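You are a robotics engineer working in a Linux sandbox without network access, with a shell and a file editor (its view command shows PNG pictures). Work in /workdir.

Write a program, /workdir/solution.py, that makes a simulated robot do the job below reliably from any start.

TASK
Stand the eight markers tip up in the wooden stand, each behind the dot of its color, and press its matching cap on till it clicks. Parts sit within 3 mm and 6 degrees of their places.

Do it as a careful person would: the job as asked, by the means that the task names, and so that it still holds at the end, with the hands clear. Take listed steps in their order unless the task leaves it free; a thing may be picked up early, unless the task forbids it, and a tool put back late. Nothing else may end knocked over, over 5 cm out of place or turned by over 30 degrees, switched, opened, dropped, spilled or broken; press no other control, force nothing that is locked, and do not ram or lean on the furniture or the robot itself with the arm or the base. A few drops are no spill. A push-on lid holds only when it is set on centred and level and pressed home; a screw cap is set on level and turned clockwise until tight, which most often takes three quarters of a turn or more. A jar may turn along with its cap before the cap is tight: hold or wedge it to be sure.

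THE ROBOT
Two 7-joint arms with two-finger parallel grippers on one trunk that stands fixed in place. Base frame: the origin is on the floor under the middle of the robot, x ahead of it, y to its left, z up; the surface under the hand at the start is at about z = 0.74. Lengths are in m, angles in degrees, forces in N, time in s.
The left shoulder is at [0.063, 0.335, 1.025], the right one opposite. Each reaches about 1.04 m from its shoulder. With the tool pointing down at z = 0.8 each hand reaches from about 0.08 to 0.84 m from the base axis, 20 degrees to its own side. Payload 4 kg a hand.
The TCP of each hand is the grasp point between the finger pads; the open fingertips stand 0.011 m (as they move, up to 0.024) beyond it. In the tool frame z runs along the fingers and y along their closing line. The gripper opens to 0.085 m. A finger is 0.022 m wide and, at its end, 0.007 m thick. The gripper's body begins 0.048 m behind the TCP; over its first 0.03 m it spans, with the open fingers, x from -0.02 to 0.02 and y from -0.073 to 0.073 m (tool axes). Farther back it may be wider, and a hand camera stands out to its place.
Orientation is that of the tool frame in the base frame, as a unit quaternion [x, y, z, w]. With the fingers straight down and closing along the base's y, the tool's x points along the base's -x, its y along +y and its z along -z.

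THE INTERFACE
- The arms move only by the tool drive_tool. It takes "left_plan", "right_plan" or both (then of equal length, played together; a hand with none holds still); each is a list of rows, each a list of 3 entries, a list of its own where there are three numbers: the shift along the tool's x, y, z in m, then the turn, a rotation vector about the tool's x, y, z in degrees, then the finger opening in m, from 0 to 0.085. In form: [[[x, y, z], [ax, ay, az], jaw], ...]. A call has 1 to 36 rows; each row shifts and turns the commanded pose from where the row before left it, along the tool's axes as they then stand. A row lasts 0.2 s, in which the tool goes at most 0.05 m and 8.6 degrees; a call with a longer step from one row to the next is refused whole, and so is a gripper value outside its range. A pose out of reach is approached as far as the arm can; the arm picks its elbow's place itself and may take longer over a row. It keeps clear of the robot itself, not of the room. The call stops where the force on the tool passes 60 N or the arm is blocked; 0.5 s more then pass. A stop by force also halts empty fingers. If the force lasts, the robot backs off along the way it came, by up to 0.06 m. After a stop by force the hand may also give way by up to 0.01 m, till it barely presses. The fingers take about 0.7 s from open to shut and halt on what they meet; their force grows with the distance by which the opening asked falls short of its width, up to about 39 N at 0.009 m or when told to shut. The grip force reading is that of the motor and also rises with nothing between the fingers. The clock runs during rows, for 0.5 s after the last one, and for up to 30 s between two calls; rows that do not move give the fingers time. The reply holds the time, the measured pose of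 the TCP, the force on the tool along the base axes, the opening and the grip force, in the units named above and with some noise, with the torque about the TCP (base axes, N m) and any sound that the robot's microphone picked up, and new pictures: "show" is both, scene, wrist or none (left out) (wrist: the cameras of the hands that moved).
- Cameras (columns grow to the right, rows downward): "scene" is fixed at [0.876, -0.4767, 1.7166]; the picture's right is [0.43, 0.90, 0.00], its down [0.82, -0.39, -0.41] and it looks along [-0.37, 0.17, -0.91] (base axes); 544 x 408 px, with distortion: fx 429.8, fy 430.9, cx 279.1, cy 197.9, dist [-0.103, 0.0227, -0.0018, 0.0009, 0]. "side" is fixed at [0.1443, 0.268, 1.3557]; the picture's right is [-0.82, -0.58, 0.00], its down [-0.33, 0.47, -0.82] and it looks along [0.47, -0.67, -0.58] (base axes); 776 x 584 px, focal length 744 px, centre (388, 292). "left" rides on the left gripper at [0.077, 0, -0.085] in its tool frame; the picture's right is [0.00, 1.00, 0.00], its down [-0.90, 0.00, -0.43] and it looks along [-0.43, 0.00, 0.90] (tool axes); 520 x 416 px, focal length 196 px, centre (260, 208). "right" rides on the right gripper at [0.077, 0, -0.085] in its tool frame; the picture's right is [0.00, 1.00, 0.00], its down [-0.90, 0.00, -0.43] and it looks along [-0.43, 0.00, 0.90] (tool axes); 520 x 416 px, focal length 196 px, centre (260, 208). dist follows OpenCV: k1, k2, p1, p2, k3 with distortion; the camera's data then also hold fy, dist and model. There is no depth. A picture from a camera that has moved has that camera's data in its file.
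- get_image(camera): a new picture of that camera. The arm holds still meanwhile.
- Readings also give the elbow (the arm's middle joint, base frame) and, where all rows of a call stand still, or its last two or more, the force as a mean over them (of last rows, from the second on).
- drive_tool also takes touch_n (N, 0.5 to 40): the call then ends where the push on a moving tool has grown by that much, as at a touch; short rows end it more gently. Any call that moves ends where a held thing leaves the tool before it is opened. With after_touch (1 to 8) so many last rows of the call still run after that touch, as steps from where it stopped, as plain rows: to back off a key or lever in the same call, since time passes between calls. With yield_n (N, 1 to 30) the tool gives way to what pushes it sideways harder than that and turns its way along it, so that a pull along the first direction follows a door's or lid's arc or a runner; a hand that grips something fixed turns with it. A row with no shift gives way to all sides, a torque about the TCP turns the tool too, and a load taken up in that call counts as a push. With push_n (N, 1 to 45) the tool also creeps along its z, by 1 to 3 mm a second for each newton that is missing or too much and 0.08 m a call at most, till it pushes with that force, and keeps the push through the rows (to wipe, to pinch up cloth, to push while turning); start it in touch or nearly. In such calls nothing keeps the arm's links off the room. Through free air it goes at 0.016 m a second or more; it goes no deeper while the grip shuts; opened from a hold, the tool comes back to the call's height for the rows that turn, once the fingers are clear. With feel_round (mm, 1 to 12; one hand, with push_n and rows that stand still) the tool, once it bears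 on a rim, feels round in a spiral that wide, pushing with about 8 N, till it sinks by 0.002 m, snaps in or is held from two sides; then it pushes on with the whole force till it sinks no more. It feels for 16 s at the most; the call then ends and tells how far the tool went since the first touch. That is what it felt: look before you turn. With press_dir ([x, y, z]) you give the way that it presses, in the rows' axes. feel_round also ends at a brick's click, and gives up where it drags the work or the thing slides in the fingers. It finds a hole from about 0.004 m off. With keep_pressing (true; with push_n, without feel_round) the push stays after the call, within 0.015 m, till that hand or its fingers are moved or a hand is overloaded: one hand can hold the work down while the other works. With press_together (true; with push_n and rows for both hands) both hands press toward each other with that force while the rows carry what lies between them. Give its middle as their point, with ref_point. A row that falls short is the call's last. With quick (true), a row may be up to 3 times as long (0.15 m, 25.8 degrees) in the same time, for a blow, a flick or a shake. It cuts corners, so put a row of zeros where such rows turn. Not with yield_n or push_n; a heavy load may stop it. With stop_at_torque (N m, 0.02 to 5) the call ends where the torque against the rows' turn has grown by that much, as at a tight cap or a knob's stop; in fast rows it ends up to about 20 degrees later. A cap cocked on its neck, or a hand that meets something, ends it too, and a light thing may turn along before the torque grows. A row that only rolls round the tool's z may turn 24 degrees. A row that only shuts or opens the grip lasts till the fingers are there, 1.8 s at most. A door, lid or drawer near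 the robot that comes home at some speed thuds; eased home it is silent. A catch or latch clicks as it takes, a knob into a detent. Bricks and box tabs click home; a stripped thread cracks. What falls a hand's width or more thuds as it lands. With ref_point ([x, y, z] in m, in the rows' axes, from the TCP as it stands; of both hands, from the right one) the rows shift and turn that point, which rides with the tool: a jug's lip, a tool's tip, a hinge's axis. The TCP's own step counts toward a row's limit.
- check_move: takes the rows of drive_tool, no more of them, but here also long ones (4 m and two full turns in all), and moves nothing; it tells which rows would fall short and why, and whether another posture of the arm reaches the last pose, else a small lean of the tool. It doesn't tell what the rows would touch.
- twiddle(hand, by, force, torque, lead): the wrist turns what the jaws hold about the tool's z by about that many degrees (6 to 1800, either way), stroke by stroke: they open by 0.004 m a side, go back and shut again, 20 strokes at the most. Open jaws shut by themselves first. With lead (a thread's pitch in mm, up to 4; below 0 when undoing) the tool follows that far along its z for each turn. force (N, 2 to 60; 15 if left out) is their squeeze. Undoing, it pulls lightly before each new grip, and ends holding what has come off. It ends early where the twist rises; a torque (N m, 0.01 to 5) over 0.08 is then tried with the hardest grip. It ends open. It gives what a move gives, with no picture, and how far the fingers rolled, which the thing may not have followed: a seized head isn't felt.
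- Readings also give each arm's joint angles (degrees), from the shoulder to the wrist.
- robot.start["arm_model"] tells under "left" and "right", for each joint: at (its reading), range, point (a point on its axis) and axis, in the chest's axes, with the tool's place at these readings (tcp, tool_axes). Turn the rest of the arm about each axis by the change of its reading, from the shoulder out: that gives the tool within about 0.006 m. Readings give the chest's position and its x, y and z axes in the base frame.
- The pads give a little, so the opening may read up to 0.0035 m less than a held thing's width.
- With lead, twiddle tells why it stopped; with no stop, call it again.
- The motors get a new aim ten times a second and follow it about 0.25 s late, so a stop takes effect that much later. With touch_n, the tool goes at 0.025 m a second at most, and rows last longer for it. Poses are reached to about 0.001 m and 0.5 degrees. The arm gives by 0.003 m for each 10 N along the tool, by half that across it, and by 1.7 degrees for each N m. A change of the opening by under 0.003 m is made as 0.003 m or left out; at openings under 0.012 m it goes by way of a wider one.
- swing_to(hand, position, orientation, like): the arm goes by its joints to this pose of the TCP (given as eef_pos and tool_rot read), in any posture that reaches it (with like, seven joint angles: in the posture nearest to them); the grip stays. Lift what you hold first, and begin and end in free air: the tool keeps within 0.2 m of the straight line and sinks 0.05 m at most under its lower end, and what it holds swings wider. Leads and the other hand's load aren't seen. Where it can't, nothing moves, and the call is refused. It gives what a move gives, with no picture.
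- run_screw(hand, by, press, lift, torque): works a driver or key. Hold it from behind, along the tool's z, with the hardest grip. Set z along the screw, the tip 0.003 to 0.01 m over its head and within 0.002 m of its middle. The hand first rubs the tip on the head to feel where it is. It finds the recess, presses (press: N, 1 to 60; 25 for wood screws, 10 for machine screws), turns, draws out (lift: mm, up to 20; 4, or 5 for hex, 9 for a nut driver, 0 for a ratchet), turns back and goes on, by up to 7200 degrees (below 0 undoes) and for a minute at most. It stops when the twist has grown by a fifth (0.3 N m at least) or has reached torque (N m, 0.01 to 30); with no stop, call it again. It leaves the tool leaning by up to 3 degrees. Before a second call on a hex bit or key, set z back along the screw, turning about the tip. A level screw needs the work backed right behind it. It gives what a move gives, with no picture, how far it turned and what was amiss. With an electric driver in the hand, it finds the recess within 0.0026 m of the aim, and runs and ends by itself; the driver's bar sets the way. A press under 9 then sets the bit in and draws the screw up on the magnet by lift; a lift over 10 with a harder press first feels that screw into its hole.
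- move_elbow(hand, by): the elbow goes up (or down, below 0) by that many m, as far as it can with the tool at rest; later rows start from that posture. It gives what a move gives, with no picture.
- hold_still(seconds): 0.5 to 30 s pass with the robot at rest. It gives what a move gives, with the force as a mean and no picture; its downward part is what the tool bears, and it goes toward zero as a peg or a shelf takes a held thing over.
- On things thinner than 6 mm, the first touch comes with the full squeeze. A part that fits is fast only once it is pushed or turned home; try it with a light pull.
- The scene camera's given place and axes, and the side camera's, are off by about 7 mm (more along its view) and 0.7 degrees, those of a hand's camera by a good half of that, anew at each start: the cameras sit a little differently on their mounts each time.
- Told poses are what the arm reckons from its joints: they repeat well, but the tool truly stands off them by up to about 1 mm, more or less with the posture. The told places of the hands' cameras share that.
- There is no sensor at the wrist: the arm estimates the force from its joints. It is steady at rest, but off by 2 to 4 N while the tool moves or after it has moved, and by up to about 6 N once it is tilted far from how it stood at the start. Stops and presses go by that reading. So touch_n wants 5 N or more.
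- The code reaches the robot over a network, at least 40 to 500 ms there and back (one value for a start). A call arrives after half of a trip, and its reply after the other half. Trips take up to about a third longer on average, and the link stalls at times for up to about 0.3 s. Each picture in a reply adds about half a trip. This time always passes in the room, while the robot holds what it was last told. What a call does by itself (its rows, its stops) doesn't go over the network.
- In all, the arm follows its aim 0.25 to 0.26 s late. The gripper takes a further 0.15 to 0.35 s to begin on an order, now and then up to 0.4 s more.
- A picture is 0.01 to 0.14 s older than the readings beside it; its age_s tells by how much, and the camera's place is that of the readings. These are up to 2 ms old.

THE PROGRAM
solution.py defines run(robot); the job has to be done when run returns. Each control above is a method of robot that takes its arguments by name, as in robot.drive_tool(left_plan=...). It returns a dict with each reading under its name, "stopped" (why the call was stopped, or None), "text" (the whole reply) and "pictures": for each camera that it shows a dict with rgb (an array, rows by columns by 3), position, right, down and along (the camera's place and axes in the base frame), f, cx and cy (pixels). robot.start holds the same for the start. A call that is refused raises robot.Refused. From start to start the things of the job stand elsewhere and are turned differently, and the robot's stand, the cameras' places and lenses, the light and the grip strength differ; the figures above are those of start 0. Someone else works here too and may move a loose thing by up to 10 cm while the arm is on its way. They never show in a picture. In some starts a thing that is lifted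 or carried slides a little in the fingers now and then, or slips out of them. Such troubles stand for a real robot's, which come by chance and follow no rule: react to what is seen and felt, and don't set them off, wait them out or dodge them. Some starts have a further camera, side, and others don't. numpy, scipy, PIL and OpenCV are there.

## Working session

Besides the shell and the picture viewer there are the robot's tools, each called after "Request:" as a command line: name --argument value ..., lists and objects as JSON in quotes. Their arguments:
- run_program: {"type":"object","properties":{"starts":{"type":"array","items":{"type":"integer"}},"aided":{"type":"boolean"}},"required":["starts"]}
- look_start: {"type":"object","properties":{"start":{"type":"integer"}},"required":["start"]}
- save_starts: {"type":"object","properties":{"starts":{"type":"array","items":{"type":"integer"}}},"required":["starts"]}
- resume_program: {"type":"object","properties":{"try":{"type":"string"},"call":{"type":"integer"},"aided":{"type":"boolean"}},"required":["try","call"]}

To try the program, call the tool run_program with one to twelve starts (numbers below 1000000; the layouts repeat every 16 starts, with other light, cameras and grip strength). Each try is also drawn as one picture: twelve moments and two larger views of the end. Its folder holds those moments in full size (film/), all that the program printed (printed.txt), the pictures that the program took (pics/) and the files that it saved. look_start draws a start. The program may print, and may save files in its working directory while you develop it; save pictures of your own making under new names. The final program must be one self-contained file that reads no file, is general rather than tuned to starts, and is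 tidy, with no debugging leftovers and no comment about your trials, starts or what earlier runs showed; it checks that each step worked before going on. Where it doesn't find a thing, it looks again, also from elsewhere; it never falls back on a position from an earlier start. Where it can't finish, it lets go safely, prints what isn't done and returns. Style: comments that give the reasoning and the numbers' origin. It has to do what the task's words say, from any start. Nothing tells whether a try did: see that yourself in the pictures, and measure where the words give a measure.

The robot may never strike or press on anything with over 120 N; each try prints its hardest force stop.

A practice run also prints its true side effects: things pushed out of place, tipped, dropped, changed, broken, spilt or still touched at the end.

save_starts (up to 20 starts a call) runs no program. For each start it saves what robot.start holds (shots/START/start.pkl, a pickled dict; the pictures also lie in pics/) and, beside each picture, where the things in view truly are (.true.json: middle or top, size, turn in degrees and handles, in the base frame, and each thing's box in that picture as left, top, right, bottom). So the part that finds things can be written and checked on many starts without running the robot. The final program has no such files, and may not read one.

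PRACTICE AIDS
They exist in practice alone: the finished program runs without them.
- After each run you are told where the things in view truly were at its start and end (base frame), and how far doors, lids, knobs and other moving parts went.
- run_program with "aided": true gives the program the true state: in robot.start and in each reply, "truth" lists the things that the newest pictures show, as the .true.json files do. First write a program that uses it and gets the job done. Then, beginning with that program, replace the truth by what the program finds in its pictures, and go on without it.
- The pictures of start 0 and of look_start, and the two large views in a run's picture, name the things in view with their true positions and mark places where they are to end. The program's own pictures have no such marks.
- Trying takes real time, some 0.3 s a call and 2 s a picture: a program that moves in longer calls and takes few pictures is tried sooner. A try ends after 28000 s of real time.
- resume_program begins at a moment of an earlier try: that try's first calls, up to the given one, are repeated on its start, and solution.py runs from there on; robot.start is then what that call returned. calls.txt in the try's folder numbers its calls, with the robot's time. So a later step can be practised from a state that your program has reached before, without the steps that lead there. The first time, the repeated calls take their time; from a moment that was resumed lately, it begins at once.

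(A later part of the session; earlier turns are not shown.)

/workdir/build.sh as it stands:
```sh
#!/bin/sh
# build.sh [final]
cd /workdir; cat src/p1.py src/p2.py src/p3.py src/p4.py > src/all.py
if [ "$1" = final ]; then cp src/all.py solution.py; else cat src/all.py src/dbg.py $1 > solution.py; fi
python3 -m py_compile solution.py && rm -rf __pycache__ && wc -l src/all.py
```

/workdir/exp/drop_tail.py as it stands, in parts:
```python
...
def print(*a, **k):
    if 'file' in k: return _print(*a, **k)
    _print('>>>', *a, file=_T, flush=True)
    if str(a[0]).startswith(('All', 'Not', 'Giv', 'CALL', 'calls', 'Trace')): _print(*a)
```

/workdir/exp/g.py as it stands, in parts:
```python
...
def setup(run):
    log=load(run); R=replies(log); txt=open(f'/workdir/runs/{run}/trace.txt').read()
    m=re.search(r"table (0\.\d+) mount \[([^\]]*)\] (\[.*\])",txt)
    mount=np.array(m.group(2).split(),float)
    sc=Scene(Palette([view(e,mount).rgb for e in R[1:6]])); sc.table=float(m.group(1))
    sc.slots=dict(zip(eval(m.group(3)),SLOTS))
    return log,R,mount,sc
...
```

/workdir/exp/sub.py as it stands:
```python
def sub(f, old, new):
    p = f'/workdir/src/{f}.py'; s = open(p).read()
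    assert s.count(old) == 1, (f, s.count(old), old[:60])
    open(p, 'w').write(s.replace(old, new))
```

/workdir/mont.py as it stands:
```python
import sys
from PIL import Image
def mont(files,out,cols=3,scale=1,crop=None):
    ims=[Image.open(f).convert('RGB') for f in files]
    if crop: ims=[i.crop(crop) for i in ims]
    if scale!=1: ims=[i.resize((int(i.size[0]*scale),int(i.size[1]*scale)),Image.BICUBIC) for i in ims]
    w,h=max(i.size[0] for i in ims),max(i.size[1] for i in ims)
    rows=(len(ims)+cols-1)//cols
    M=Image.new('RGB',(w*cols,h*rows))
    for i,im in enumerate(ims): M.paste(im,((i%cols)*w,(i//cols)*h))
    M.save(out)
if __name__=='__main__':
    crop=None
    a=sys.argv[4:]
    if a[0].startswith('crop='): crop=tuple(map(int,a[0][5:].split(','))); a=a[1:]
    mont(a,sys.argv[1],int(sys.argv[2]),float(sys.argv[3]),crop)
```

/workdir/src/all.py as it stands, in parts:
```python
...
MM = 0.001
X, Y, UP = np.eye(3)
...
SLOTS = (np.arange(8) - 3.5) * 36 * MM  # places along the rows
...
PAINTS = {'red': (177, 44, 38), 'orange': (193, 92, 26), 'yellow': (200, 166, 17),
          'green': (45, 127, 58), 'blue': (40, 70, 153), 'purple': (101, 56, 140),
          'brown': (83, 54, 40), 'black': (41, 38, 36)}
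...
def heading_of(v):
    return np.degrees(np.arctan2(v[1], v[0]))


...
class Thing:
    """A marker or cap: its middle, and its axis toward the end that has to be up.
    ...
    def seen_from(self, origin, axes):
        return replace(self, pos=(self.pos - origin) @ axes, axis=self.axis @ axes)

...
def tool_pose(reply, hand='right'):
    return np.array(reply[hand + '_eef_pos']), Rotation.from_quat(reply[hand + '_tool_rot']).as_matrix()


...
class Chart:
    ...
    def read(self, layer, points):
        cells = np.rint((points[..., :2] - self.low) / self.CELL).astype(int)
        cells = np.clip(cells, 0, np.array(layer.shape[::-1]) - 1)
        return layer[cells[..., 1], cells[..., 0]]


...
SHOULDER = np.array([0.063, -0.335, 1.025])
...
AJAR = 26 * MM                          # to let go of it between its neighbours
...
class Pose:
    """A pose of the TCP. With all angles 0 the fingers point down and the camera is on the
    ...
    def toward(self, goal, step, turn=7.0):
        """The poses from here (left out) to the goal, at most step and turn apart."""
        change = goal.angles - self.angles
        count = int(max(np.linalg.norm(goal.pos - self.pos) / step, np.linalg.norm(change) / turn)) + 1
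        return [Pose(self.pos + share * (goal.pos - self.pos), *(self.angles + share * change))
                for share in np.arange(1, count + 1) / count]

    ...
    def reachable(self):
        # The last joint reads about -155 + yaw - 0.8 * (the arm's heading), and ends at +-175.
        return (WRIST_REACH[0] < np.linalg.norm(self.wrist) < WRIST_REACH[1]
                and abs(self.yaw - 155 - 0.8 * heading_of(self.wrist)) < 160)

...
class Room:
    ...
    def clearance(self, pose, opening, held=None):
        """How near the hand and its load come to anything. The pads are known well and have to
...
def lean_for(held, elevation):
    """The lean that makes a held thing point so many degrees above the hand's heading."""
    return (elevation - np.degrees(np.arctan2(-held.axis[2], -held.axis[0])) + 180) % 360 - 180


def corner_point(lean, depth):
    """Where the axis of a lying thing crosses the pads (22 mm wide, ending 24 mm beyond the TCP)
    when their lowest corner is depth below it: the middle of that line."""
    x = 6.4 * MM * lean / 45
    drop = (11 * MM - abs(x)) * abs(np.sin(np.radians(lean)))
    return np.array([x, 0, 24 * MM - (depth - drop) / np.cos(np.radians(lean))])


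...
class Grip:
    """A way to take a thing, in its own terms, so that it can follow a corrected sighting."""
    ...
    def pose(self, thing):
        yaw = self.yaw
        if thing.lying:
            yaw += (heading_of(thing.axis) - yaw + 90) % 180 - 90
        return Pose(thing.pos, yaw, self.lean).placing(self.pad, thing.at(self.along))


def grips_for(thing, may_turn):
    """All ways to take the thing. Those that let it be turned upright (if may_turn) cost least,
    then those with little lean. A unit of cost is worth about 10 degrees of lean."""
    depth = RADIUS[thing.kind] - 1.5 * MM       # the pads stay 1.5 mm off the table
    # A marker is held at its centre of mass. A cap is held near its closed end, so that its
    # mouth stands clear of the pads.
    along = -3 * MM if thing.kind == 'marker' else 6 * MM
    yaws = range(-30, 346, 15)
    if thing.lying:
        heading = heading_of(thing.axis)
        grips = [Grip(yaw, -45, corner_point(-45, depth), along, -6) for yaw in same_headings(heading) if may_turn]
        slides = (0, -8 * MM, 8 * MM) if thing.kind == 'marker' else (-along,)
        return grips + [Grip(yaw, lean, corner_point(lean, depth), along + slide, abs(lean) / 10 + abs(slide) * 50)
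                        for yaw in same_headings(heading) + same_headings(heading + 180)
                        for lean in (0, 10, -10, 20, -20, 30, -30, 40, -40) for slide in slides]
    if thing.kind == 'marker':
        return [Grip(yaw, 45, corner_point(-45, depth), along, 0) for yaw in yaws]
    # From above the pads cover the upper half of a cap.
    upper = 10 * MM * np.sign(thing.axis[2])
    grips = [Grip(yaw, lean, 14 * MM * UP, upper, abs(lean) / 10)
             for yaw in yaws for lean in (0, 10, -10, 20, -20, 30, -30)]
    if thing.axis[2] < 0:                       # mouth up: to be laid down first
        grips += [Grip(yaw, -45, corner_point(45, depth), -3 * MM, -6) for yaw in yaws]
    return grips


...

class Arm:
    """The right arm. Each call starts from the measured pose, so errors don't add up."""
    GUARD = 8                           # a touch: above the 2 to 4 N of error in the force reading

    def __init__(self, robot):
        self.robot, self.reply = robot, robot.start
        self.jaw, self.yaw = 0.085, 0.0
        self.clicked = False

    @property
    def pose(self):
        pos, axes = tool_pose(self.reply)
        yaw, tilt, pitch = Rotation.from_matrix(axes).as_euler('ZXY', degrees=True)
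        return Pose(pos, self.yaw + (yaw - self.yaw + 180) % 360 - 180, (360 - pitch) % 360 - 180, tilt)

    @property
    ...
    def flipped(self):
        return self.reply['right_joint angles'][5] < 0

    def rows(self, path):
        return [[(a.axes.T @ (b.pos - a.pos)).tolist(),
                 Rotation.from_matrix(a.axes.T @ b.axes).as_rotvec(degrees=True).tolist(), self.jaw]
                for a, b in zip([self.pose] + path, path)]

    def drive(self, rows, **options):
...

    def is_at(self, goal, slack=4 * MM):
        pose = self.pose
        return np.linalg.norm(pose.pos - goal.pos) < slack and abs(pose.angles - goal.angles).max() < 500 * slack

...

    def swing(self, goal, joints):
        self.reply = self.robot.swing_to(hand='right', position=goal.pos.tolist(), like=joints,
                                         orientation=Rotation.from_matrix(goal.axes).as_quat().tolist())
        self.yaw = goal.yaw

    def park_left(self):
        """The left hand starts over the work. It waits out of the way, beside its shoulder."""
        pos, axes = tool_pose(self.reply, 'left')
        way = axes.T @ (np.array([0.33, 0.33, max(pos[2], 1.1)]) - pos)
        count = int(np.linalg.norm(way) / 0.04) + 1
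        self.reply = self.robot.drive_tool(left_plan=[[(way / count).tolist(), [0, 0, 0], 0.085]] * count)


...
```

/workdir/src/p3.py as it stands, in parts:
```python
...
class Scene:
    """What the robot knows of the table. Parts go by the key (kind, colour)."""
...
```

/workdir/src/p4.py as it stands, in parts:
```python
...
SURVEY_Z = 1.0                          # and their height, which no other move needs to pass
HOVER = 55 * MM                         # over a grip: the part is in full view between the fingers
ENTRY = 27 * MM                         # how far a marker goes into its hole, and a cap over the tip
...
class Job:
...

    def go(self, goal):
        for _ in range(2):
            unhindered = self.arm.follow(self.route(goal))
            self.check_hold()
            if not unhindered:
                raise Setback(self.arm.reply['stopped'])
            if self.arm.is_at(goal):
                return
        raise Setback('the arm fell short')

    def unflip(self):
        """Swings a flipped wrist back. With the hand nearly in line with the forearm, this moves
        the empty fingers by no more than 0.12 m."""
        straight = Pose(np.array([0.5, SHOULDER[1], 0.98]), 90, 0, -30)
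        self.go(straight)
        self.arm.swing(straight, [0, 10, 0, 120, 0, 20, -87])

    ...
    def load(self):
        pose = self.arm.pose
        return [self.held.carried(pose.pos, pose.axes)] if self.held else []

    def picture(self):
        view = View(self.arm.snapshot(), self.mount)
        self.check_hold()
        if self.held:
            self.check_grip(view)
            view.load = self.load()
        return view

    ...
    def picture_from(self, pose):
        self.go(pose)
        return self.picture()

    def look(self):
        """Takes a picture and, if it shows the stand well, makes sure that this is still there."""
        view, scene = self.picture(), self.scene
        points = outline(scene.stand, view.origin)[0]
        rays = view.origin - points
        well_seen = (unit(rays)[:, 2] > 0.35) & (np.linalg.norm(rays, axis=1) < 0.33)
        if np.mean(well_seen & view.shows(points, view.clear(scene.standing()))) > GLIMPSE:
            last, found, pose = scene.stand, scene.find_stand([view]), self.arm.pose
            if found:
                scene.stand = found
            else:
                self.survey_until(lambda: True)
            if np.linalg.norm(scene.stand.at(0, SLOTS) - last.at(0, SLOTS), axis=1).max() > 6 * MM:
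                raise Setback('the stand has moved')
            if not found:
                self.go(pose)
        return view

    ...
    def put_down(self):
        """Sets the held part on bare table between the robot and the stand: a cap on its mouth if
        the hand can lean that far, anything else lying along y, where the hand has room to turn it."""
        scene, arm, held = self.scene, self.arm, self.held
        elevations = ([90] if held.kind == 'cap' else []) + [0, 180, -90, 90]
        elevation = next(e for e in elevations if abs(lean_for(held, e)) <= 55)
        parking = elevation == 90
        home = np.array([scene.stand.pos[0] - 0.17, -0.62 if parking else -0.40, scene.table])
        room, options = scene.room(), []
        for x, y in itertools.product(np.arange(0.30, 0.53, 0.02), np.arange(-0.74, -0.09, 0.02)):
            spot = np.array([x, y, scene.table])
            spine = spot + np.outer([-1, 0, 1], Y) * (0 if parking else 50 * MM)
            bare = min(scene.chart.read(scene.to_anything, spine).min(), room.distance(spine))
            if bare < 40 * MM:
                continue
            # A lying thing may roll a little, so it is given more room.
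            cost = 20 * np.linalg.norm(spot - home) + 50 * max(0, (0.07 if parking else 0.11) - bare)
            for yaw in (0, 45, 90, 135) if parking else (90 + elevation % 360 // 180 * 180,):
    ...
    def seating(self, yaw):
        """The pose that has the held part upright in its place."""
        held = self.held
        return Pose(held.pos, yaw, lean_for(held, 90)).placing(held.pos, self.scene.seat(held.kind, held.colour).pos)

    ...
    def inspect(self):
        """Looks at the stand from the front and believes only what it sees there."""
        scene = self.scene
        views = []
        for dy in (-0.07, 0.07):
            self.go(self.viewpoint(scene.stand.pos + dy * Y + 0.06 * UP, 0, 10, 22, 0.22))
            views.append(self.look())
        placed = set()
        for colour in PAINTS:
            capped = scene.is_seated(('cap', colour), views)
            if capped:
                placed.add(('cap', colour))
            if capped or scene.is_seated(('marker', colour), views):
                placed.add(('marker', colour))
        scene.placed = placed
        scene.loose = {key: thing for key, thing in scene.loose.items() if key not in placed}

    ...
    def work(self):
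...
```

```bash
cd /workdir && sed -n 985,1024p runs/014_start104/trace.txt | cut -c1-200; python3 - <<'E'
import glob,re,numpy as np
rows=[]
for f in sorted(glob.glob('/workdir/runs/01[1-4]_*/trace.txt')):
    J=[(eval(m.group(2)),m.group(1)) for m in re.finditer(r'go (P\(.*?\)) -> None J(\[.*?\])',open(f).read())]
    a=np.array([j for j,_ in J])
    print(f[14:27], 'J1',a[:,0].min(),a[:,0].max(),'J2',a[:,1].min(),'J3',a[:,2].min(),a[:,2].max(),'J4',a[:,3].max(),'J6',a[:,5].min(),'J7',a[:,6].min(),a[:,6].max(), J[a[:,1].argmin()][1])
E
```

```text
   grip View199 <yellow cap [-0.3 -0.  24.6] [ 0.004  0.    -1.   ] q0.59> -> <yellow cap [-0.5 -0.1 24.5] [ 0.009  0.    -1.   ] q0.51> err [ 0.2 -0.7  0.1] tilt 0
   find_stand -> <wood stand [ 457.  -389.1  772.2] [-0.995  0.101  0.   ] q0.99> err [0.  0.9 0.2] tilt 0 [View199]
      #836 t1854.0 [0.4437, -0.4426, 0.8858] F [0.7, -1.4, 6.0] w 0.018 
   lower_to P([ 443.4 -442.2  883.1] [60.  -0.5  0. ]) -> 0.0027 
      #837 t1855.4 [0.4439, -0.443, 0.8855] F [0.7, -1.1, 12.6] w 0.018 
      #838 t1856.7 [0.4451, -0.4437, 0.8853] F [-0.5, -0.7, 16.0] w 0.018 
      #839 t1858.2 [0.4452, -0.4436, 0.8841] F [-0.3, -0.1, 19.6] w 0.018  heard: snap
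   find_stand -> <wood stand [ 457.2 -389.4  772.1] [-0.995  0.101  0.   ] q0.99> err [0.2 0.6 0.1] tilt 0 [View200]
   is_seated [cap,yellow] [View200] -> True <yellow cap [ 444.  -442.6  859.2] [0.005 0.002 1.   ] q0.90>
take #843 [cap,orange]
   choose -> G(60,0,10) 
   go P([ 299.8 -620.6  915.7] [60.  0.  0.]) -> None J[-4, 29, 67, 112, -32, 59, -35] t1869.4
   find -> <orange cap [ 301.1 -620.   759.1] [0. 0. 1.] q0.64> err [1.1 1.  0.1] tilt 180 [View201][cap,orange]
   end_brightness -> 0.46337682 
>>> orange cap: it is not as it was
recover #846
take #847 [cap,orange]
   choose -> G(60,-45,-3) 
   go P([ 309.8 -605.1  825.3] [ 60. -45.   0.]) -> None J[31, 66, 72, 123, -30, 33, -69] t1876.4
   find -> <orange cap [ 300.4 -621.4  759.1] [ 0.  0. -1.] q0.56> err [ 0.4 -0.4  0.1] tilt 180 [View202][cap,orange]
   end_brightness -> 0.3383183 
      #852 t1882.5 [0.3089, -0.6065, 0.7704] F [2.6, -2.2, -0.7] w 0.0319 
   lower_to P([ 309.  -606.4  770.3] [ 60. -45.   0.]) -> 0.0001 
put_down #854
   choose -> [[ 0.3    -0.38    0.7401],90,0] 
   go P([ 300.  -391.3  821.4] [90.  45.1  0. ]) -> None J[91, -59, 124, 123, 15, 50, -66] t1895.0
   grip View203 <orange cap [ 4.3 -0.  20.1] [-0.706  0.     0.709] q0.56> -> <orange cap [ 4.4  0.  19.6] [-0.716 -0.     0.698] q0.66> err [ 1.1 -1.5 -0.2] tilt 90
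      #859 t1900.7 [0.3006, -0.3904, 0.7666] F [-1.9, -3.0, 4.1] w 0.0185 
   lower_to P([ 300.  -390.5  765.3] [90.  44.3  0. ]) -> 0.0013 
take #861 [cap,orange]
find_mouth #861 [cap,orange]
   go P([ 300.6 -407.1  849.2] [90. 20.  0.]) -> None J[96, -34, 120, 132, 17, 41, -77] t1907.3
   find -> <orange cap [ 299.2 -379.8  749.5] [ 0.003  1.    -0.002] q0.97> err [ 1.2 -0.8  0.5] tilt 90 [View204][cap,orange]
   end_brightness -> 0.22556956 
>>> orange cap: the arm fell short
recover #865
take #866 [cap,orange]
find_mouth #866 [cap,orange]
   go P([ 300.6 -407.1  849.2] [90. 20.  0.]) -> None J[89, -64, 87, 132, 51, 63, -122] t1920.0
   find -> <orange cap [ 299.  -380.   749.5] [-0.     1.    -0.002] q0.93> err [ 1.  -1.   0.5] tilt 90 [View205][cap,orange]
011_start1/tr J1 -68 86 J2 27 J3 -51 100 J4 119 J6 31 J7 -158 119 P([ 550. -330. 1000.] [90.  0.  0.])
011_start2/tr J1 -70 72 J2 27 J3 -52 91 J4 122 J6 30 J7 -156 128 P([ 550. -330. 1000.] [90.  0.  0.])
011_start3/tr J1 -73 76 J2 24 J3 -43 93 J4 131 J6 24 J7 -144 128 P([ 360.  -399.8  821.6] [90. -0.  0.])
011_start4/tr J1 -82 87 J2 21 J3 -58 112 J4 131 J6 21 J7 -153 134 P([ 340.  -346.9  850.2] [90.1 20.   0. ])
011_start5/tr J1 -56 71 J2 31 J3 -27 98 J4 116 J6 35 J7 -149 136 P([ 550. -330. 1000.] [90.  0.  0.])
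011_start6/tr J1 -68 86 J2 26 J3 -56 100 J4 125 J6 28 J7 -170 127 P([ 550.4 -409.4  947.7] [ 0. 10.  0.])
011_start7/tr J1 -55 77 J2 26 J3 -32 97 J4 125 J6 27 J7 -161 126 P([ 400.  -402.4  821.7] [270.    1.3   0. ])
011_start8/tr J1 -75 85 J2 24 J3 -48 109 J4 128 J6 26 J7 -152 129 P([ 380.  -362.1  821. ] [270.    1.4   0. ])
012_start16/t J1 -70 68 J2 28 J3 -53 103 J4 118 J6 31 J7 -154 127 P([ 550. -330. 1000.] [90.  0.  0.])
012_start20/t J1 -80 80 J2 22 J3 -52 97 J4 132 J6 21 J7 -148 133 P([ 339.8 -347.3  851. ] [90. 20.  0.])
012_start21/t J1 -57 83 J2 16 J3 -30 88 J4 116 J6 35 J7 -148 133 P([ 400. -330. 1000.] [90.  0.  0.])
012_start25/t J1 -53 68 J2 27 J3 -26 88 J4 124 J6 29 J7 -146 131 P([ 550. -330. 1000.] [90.  0.  0.])
012_start26/t J1 -80 69 J2 26 J3 -55 96 J4 130 J6 23 J7 -165 134 P([ 468.8 -370.6  837.8] [180. -10.   0.])
012_start27/t J1 -75 78 J2 24 J3 -48 96 J4 131 J6 24 J7 -143 128 P([ 360.  -399.1  819.4] [90.   0.1  0. ])
012_start28/t J1 -33 67 J2 27 J3 -21 94 J4 126 J6 26 J7 -150 135 P([ 550. -330. 1000.] [90.  0.  0.])
012_start29/t J1 -54 83 J2 8 J3 -18 97 J4 125 J6 29 J7 -148 145 P([ 400. -330. 1000.] [90.  0.  0.])
012_start30/t J1 -70 72 J2 26 J3 -49 89 J4 128 J6 27 J7 -156 134 P([ 380.  -422.2  821. ] [270.    1.6   0. ])
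012_start31/t J1 -27 79 J2 22 J3 -14 98 J4 135 J6 24 J7 -145 133 P([ 340.  -402.4  821.7] [270.    1.4   0. ])
013_start32/t J1 -70 68 J2 27 J3 -58 94 J4 118 J6 31 J7 -163 129 P([ 550. -330. 1000.] [90.  0.  0.])
013_start33/t J1 -65 68 J2 28 J3 -45 97 J4 118 J6 32 J7 -152 125 P([ 550. -330. 1000.] [90.  0.  0.])
013_start34/t J1 -70 68 J2 28 J3 -50 92 J4 120 J6 28 J7 -148 126 P([ 550. -330. 1000.] [90.  0.  0.])
013_start35/t J1 -79 76 J2 24 J3 -54 93 J4 132 J6 25 J7 -148 130 P([ 360.  -400.   821.2] [90.   0.4  0. ])
013_start38/t J1 -74 72 J2 26 J3 -65 98 J4 121 J6 28 J7 -160 126 P([ 550. -330. 1000.] [90.  0.  0.])
013_start39/t J1 -54 84 J2 7 J3 -53 96 J4 124 J6 26 J7 -152 105 P([ 400. -330. 1000.] [90.  0.  0.])
013_start40/t J1 -80 81 J2 24 J3 -62 108 J4 131 J6 25 J7 -162 134 P([ 380.  -362.9  821.8] [270.    0.6   0. ])
013_start45/t J1 -74 72 J2 26 J3 -54 93 J4 125 J6 27 J7 -159 130 P([ 550. -330. 1000.] [90.  0.  0.])
014_start100/ J1 -68 88 J2 16 J3 -46 108 J4 132 J6 23 J7 -175 143 P([ 486.4 -299.5  948.2] [ 0. 10.  0.])
014_start101/ J1 -80 68 J2 24 J3 -51 97 J4 131 J6 30 J7 -173 170 P([ 382.2 -481.8  917.3] [  5.9 -10.    0. ])
014_start102/ J1 -70 91 J2 27 J3 -51 107 J4 134 J6 28 J7 -154 156 P([ 550. -330. 1000.] [90.  0.  0.])
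014_start103/ J1 -52 82 J2 10 J3 -19 113 J4 137 J6 22 J7 -150 141 P([ 400. -330. 1000.] [90.  0.  0.])
014_start104/ J1 -64 172 J2 -85 J3 -30 176 J4 136 J6 19 J7 -176 139 P([ 300.6 -407.1  849.2] [90. 20.  0.])
014_start105/ J1 -55 79 J2 12 J3 -29 98 J4 135 J6 -10 J7 -152 162 P([ 400. -330. 1000.] [90.  0.  0.])
014_start106/ J1 -72 82 J2 9 J3 -39 106 J4 134 J6 23 J7 -161 135 P([ 400. -330. 1000.] [90.  0.  0.])
014_start107/ J1 -58 87 J2 10 J3 -23 106 J4 132 J6 26 J7 -157 131 P([ 400. -330. 1000.] [90.  0.  0.])
```

View /workdir/start0/pics/000_scene.png

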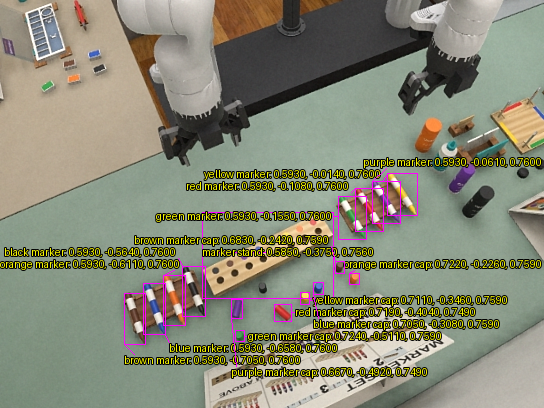

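```bash
cd /workdir && python3 - <<'E'
import pickle,glob,numpy as np
for f in sorted(glob.glob('runs/014_*/log.pkl'))[:3]:
    L=pickle.load(open(f,'rb')); e=L[1][2]
    print(e['left_eef_pos'],e['left_joint angles'],e['left_elbow'])
E
cat tools_truth.py | head -30; python3 - <<'E'
import glob,json
seen={}
for f in sorted(glob.glob('/workdir/shots/*/pics/*.true.json')):
    d=json.load(open(f))
    d=d if isinstance(d,list) else d.get('things',d)
    for t in d:
        if 'marker' not in t['name']: seen.setdefault(t['name'],[]).append(t)
print({k:len(v) for k,v in seen.items()})
E
cat exp/s11.py | head -40
```

```text
[0.3301, 0.3296, 1.0995] [31.6, -7.4, 27.4, 102.8, 3.4, 83.8, 175.2] [0.019, 0.362, 1.442]
[0.3299, 0.3296, 1.1003] [31.6, -7.5, 27.4, 102.7, 3.5, 84.0, 175.2] [0.019, 0.3621, 1.4419]
[0.33, 0.3303, 1.0998] [33.9, -7.9, 29.3, 103.0, 3.9, 83.7, 175.3] [0.018, 0.366, 1.4419]
import json,glob,pickle
def truth(s):
    T={}
    for f in glob.glob(f'shots/{s}/pics/*.true.json'):
        for t in json.load(open(f))['things']:
            T.setdefault(t['name'],t)
    return T
if __name__=='__main__':
  for s in range(16):
    d=pickle.load(open(f'shots/{s}/start.pkl','rb'))
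    T=truth(s)
    print('==',s,list(d['pictures']),'L',d['left_eef_pos'],d['left_tool_rot'],'R',d['right_eef_pos'],d['right_tool_rot'],d['chest position'])
    for n,t in sorted(T.items(),key=lambda a:('cap' in a[0],'stand' not in a[0],a[1]['centre'][1])):
        print('   ',n.ljust(20),t['centre'],t['size'],t['yaw'],t['tilt'],t['foot_top_z'])
{}
exec(open('/workdir/exp/g.py').read())
import os
cases=pickle.load(open('exp/grips.pkl','rb')); pals={}
def V(d):
    v=View.__new__(View); v.__dict__.update(d); v.rgb=v.rgb.astype(np.float32); v.load=[]; return v
acc=collections.defaultdict(list); rng=np.random.default_rng(0); slid=collections.defaultdict(list)
ang=lambda t:np.degrees(np.arctan2(-t.axis[0],-t.axis[2]))
for run,step,n,p,vd in cases:
    t=Thing(**p)
    if run not in pals: pals[run]=setup(run)[3].palette
    j=Job.__new__(Job); j.scene=Scene(pals[run]); j.held=t; v=V(vd); j.check_grip(v); h=j.held
    d=np.r_[(h.pos-t.pos)*1e3,(ang(h)-ang(t)+180)%360-180,h.quality]
    acc[t.kind,step].append(d)
    if abs(d[3])>2.5 or abs(d[:3]).max()>2 or h is t: print(run,step,n,t.colour,t.kind,d.round(1),h is t)
    # as if it had slid
    s=replace(t,pos=t.pos+t.axis*rng.uniform(-5,5)*MM+np.cross(t.axis,Y)*rng.uniform(-2,2)*MM,axis=Rotation.from_rotvec(np.radians(rng.uniform(-6,6))*Y).apply(t.axis))
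    j.held=s; j.check_grip(v); g=j.held
    e=g.at(-HALF_LENGTH[t.kind])-t.at(-HALF_LENGTH[t.kind])
    slid[t.kind,step].append(np.abs([1e3*e@t.axis,1e3*e@np.cross(t.axis,Y),(ang(g)-ang(t)+180)%360-180]))
for k,a in acc.items(): print(k,len(a),np.mean(a,0).round(2),np.std(a,0).round(2),'minq',np.percentile(np.array(a)[:,4],[0,5]).round(2),'| slid',np.percentile(slid[k],[50,90,99],axis=0).round(1).tolist())
```

```bash
cd /workdir && ls shots/0 shots/0/pics; python3 mont.py v/a.png 4 0.7 $(for i in 0 1 2 3 4 5 6 7 8 9 10 11 12 13 14 15; do ls shots/$i/pics/*scene.png | head -1; done)
```

```text
shots/0:
pics
start.pkl

shots/0/pics:
000_left.json
000_left.png
000_left.true.json
000_right.json
000_right.png
000_right.true.json
000_scene.json
000_scene.png
000_scene.true.json
000_side.json
000_side.png
000_side.true.json
```

View /workdir/v/a.png

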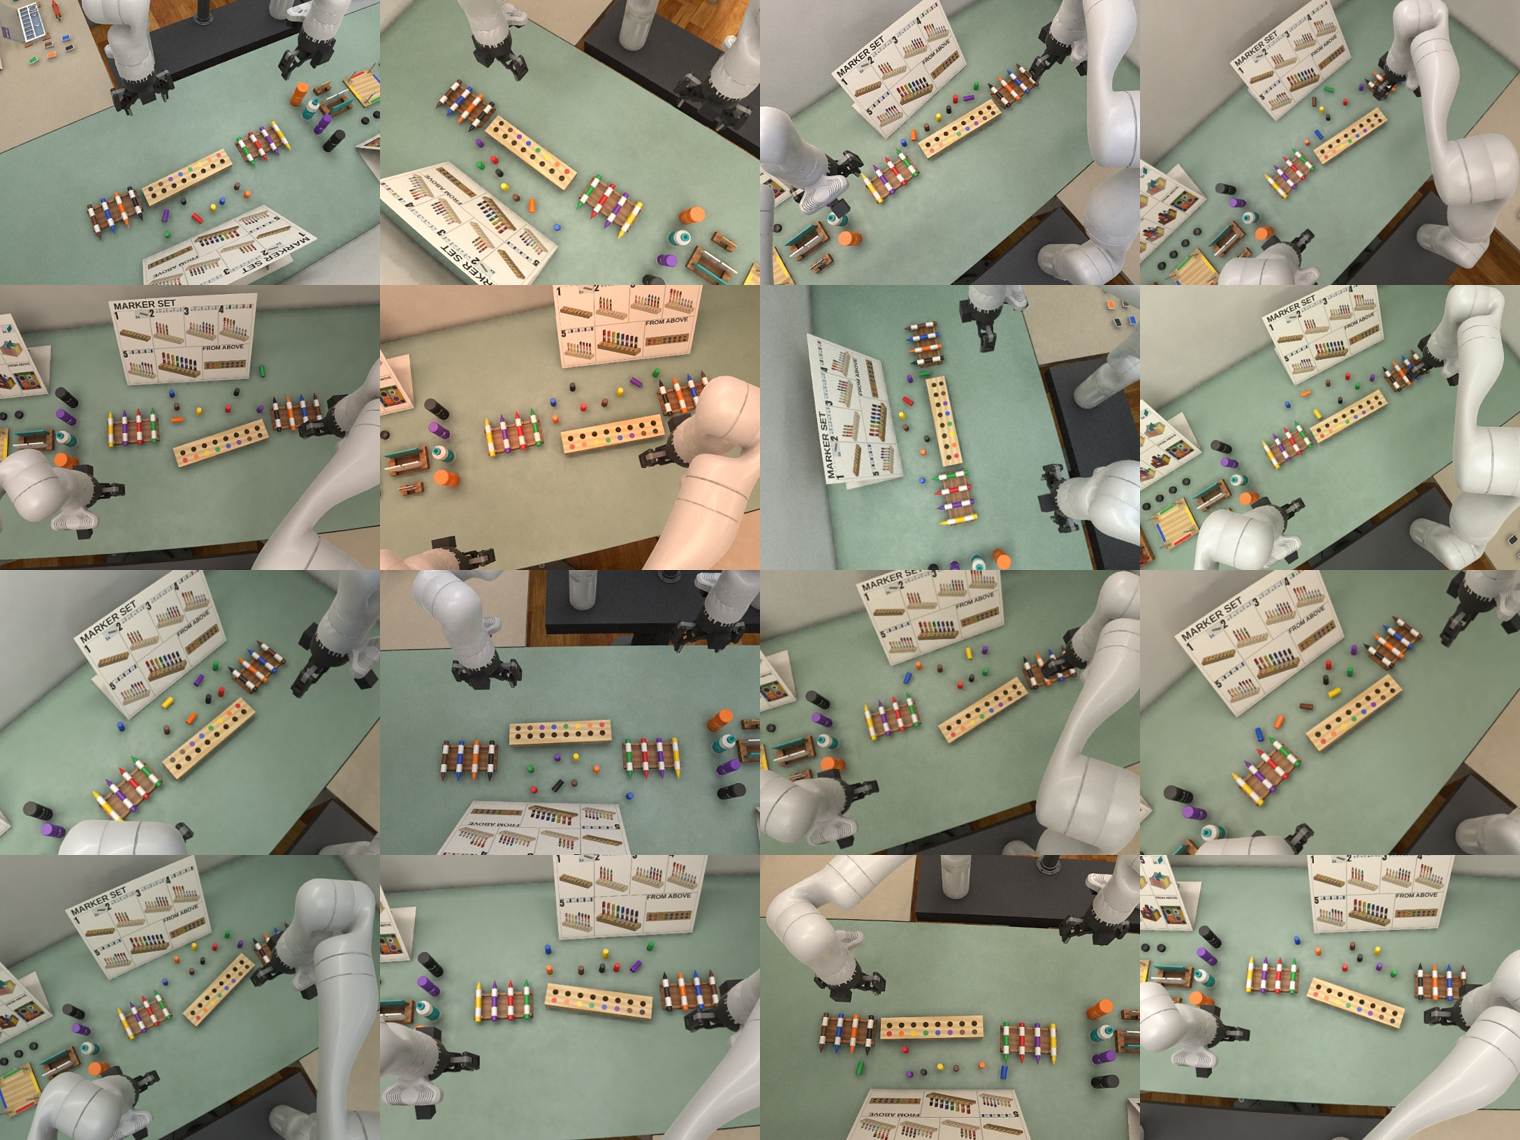

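```bash
cd /workdir && cat > exp/j7.py <<'E'
exec(open('/workdir/exp/g.py').read())
import glob
rows=[]
for f in sorted(glob.glob('/workdir/runs/01[1-4]_*/trace.txt')):
    for m in re.finditer(r'go P\(\[(.*?)\] \[(.*?)\]\) -> None J(\[.*?\])',open(f).read()):
        p=Pose(np.array(m.group(1).split(),float)/1e3,*map(float,m.group(2).split())); J=eval(m.group(3))
        if J[1]>0 and J[5]>0: rows.append([p.yaw,p.lean,heading_of(p.wrist),J[6],J[0],J[2],np.linalg.norm(p.wrist),J[3]])
a=np.array(rows); print(len(a))
A=np.c_[np.ones(len(a)),a[:,2]]; c=np.linalg.lstsq(A,a[:,3]-a[:,0],rcond=None)[0]; r=a[:,3]-a[:,0]-A@c; print(c,r.std(),np.percentile(r,[0,1,99,100]))
r=a[:,3]-(a[:,0]-155-0.8*a[:,2]); print(r.mean(),r.std(),np.percentile(r,[0,1,99,100]))
for lo in range(-60,60,15):
    s=(a[:,2]>=lo)&(a[:,2]<lo+15)&(abs(a[:,1])<12)
    if s.any(): print(lo,s.sum(),np.percentile(a[s,3]-a[s,0],[0,10,50,90,100]))
print('span',np.percentile(a[:,6],[0,1,99,100]), a[a[:,6].argmax()], a[a[:,6].argmin()])
E
python3 exp/j7.py; python3 -c "
import pickle;S=pickle.load(open('/workdir/shots/0/start.pkl','rb'))
for h in ('left','right'): print(S['arm_model'][h]['range'],S['arm_model'][h]['axis'][0],S['arm_model'][h]['axis'][6])"
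```

```text
4911
[-151.162   -1.061] 17.532614251019357 [-74.731 -50.435  36.934  62.032]
5.358307644403418 18.624701750816765 [-72.249 -42.984  40.982  70.579]
-60 53 [-119.  -108.8  -93.   -84.   -78. ]
-45 398 [-159.  -133.3 -119.   -98.   -84. ]
-30 752 [-197.   -150.97 -131.05 -114.18  -92.  ]
-15 903 [-213.  -165.8 -141.  -118.  -103. ]
0 807 [-195. -171. -151. -132. -109.]
15 505 [-243.  -199.  -180.  -164.4 -139. ]
30 221 [-219.  -211.  -195.2 -190.  -147. ]
45 19 [-224.  -219.2 -203.  -183.  -183. ]
span [0.295 0.319 0.715 0.715] [   0.       0.     -32.93  -134.     -22.      74.       0.715   24.   ] [ 90.2   -45.     19.872 -44.     67.     80.      0.295 137.   ]
[[-175.0, 175.0], [-126.0, 126.0], [-175.0, 175.0], [2.0, 145.0], [-175.0, 175.0], [-117.0, 117.0], [-175.0, 175.0]] [0.0, 0.0, -1.0] [-0.0015, 0.0002, -1.0]
[[-175.0, 175.0], [-126.0, 126.0], [-175.0, 175.0], [2.0, 145.0], [-175.0, 175.0], [-117.0, 117.0], [-175.0, 175.0]] [0.0, 0.0, 1.0] [-0.0008, 0.0006, 1.0]
```

```bash
cd /workdir && cp -r src src_013 && python3 - <<'E'
exec(open('/workdir/exp/sub.py').read())
sub('p2','''class Arm:
''','''def measured_pose(reply, hand, near_yaw):
    pos, axes = tool_pose(reply, hand)
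    yaw, tilt, pitch = Rotation.from_matrix(axes).as_euler('ZXY', degrees=True)
    return Pose(pos, near_yaw + (yaw - near_yaw + 180) % 360 - 180, (360 - pitch) % 360 - 180, tilt)


def rows_along(poses, opening):
    return [[(a.axes.T @ (b.pos - a.pos)).tolist(),
             Rotation.from_matrix(a.axes.T @ b.axes).as_rotvec(degrees=True).tolist(), opening]
            for a, b in zip(poses, poses[1:])]


class Arm:
''')
sub('p2','''        pos, axes = tool_pose(self.reply)
        yaw, tilt, pitch = Rotation.from_matrix(axes).as_euler('ZXY', degrees=True)
        return Pose(pos, self.yaw + (yaw - self.yaw + 180) % 360 - 180, (360 - pitch) % 360 - 180, tilt)
''','''        return measured_pose(self.reply, 'right', self.yaw)
''')
sub('p2','''        return self.reply['right_joint angles'][5] < 0

    def rows(self, path):
        return [[(a.axes.T @ (b.pos - a.pos)).tolist(),
                 Rotation.from_matrix(a.axes.T @ b.axes).as_rotvec(degrees=True).tolist(), self.jaw]
                for a, b in zip([self.pose] + path, path)]
''','''        """Whether the shoulder or the wrist bends the other way, which turns its neighbours
        half round and toward their ends."""
        joints = self.reply['right_joint angles']
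        return min(joints[1], joints[5]) < 0

    def rows(self, path):
        return rows_along([self.pose] + path, self.jaw)
''')
sub('p2','''    def swing(self, goal, joints):
''','''    def swing(self, goal, joints):
        self.robot.move_elbow(hand='right', by=0.4)
''')
sub('p2','''        """The left hand starts over the work. It waits out of the way, beside its shoulder."""
        pos, axes = tool_pose(self.reply, 'left')
        way = axes.T @ (np.array([0.33, 0.33, max(pos[2], 1.1)]) - pos)
        count = int(np.linalg.norm(way) / 0.04) + 1
        self.reply = self.robot.drive_tool(left_plan=[[(way / count).tolist(), [0, 0, 0], 0.085]] * count)
''','''        """The left hand starts over the work. It waits high up, beyond its own shoulder."""
        start = measured_pose(self.reply, 'left', 0)
        path = start.toward(Pose(np.array([0.36, 0.55, max(start.pos[2], 1.1)]), 90), 40 * MM)
        self.reply = self.robot.drive_tool(left_plan=rows_along([start] + path, 0.085))
''')
sub('p2','''        slides = (0, -8 * MM, 8 * MM) if thing.kind == 'marker' else (-along,)
''','''        slides = np.array([0, -8, 8, -16, 16, -26, 26, -42]) * MM if thing.kind == 'marker' else (-along,)
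''')
sub('p2','''    if thing.kind == 'marker':
        return [Grip(yaw, 45, corner_point(-45, depth), along, 0) for yaw in yaws]
    # From above the pads cover the upper half of a cap.
    upper = 10 * MM * np.sign(thing.axis[2])
''','''    # From above the pads cover the upper half of a cap, or a marker's upper white band.
    upper = 22 * MM if thing.kind == 'marker' else 10 * MM * np.sign(thing.axis[2])
''')
sub('p4','''    def go(self, goal):
''','''    def go(self, goal, slack=4 * MM):
''')
sub('p4','''            if self.arm.is_at(goal):
                return
''','''            if self.arm.is_at(goal, slack):
                return
''')
sub('p2','''    def is_at(self, goal, slack=4 * MM):''','''    def is_at(self, goal, slack):''')
sub('p4','''        """Swings a flipped wrist back. With the hand nearly in line with the forearm, this moves
        the empty fingers by no more than 0.12 m."""
        straight = Pose(np.array([0.5, SHOULDER[1], 0.98]), 90, 0, -30)
        self.go(straight)
''','''        """Swings a flipped shoulder or wrist back. With the upper arm nearly upright and the hand
        nearly in line with the forearm, this moves the empty fingers by no more than 0.12 m."""
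        straight = Pose(np.array([0.5, SHOULDER[1], 0.98]), 90, 0, -30)
        self.go(straight, ROUGHLY)
''')
sub('p4','''HOVER = 55 * MM ''','''ROUGHLY = 40 * MM                       # how well the hand has to reach a place to look from
HOVER = 55 * MM ''')
sub('p4','''        self.go(pose)
        return self.picture()
''','''        self.go(pose, ROUGHLY)
        return self.picture()
''')
sub('p4','''            if not found:
                self.go(pose)
''','''            if not found:
                self.go(pose, ROUGHLY)
''')
sub('p4','''0.06 * UP, 0, 10, 22, 0.22))
''','''0.06 * UP, 0, 10, 22, 0.22), ROUGHLY)
''')
sub('p4','''        """Sets the held part on bare table between the robot and the stand: a cap on its mouth if
        the hand can lean that far, anything else lying along y, where the hand has room to turn it."""
        scene, arm, held = self.scene, self.arm, self.held
        elevations = ([90] if held.kind == 'cap' else []) + [0, 180, -90, 90]
        elevation = next(e for e in elevations if abs(lean_for(held, e)) <= 55)
''','''        """Sets the held part on bare table, best between the robot and the stand: upright if the
        hand can lean that far, else lying along y, where the hand has room to turn it."""
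        scene, arm, held = self.scene, self.arm, self.held
        elevation = next(e for e in (90, 0, 180, -90) if abs(lean_for(held, e)) <= 55)
''')
sub('p4','''        home = np.array([scene.stand.pos[0] - 0.17, -0.62 if parking else -0.40, scene.table])
''','''        home = np.array([max(0.36, scene.stand.pos[0] - 0.17), -0.62 if parking else -0.40, scene.table])
''')
sub('p4','''np.arange(0.30, 0.53, 0.02)''','''np.arange(0.32, 0.63, 0.02)''')
E
cat > /tmp/t.py <<'E'
exec(open('/workdir/exp/g.py').read())
def make(run):
    log,R,mount,sc=setup(run); return sc
# can a leaning / upright hand set a marker between standing neighbours?
sc=Scene(None); sc.slots=dict(zip(PAINTS,SLOTS)); sc.stand=Thing('stand','wood',np.array([.56,-.38,.772]),X)
j=Job.__new__(Job); j.scene=sc; j.setbacks=0; j.dice=np.random.default_rng(0)
for capped in (0,1):
  for name in ('lean','top'):
    sc.placed={(k,c) for c in PAINTS for k in (('marker','cap') if capped else ('marker',)) if c!='green'}
    if name=='lean':
        th=Thing('marker','green',np.array([.4,-.4,.748]),Y); g=grips_for(th,True)[0]
    else:
        th=Thing('marker','green',np.array([.4,-.4,.801]),UP); g=grips_for(th,True)[0]
    p=g.pose(th); j.held=th.seen_from(p.pos,p.axes)
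    room=sc.room(but=('marker','green'))
    print(capped,name,[(yaw,round(room.clearance(j.seating(yaw),AJAR)*1e3,1),j.seating(yaw).reachable()) for yaw in range(0,360,15) if room.clearance(j.seating(yaw),AJAR)>0])
E
./build.sh && python3 /tmp/t.py
```

```text
1506 src/all.py
0 lean [(0, np.float64(6.1), np.False_), (180, np.float64(6.1), np.False_)]
0 top [(60, np.float64(3.1), np.True_), (75, np.float64(6.2), np.True_), (90, np.float64(11.2), np.True_), (105, np.float64(6.2), np.True_), (120, np.float64(3.1), np.True_), (240, np.float64(3.1), np.True_), (255, np.float64(6.2), np.True_), (270, np.float64(11.2), np.True_), (285, np.float64(6.2), np.True_), (300, np.float64(3.1), np.True_)]
1 lean [(0, np.float64(6.1), np.False_), (180, np.float64(6.1), np.False_)]
1 top [(60, np.float64(2.1), np.True_), (75, np.float64(5.2), np.True_), (90, np.float64(8.1), np.True_), (105, np.float64(5.2), np.True_), (120, np.float64(2.1), np.True_), (240, np.float64(2.1), np.True_), (255, np.float64(5.2), np.True_), (270, np.float64(8.1), np.True_), (285, np.float64(5.2), np.True_), (300, np.float64(2.1), np.True_)]
```

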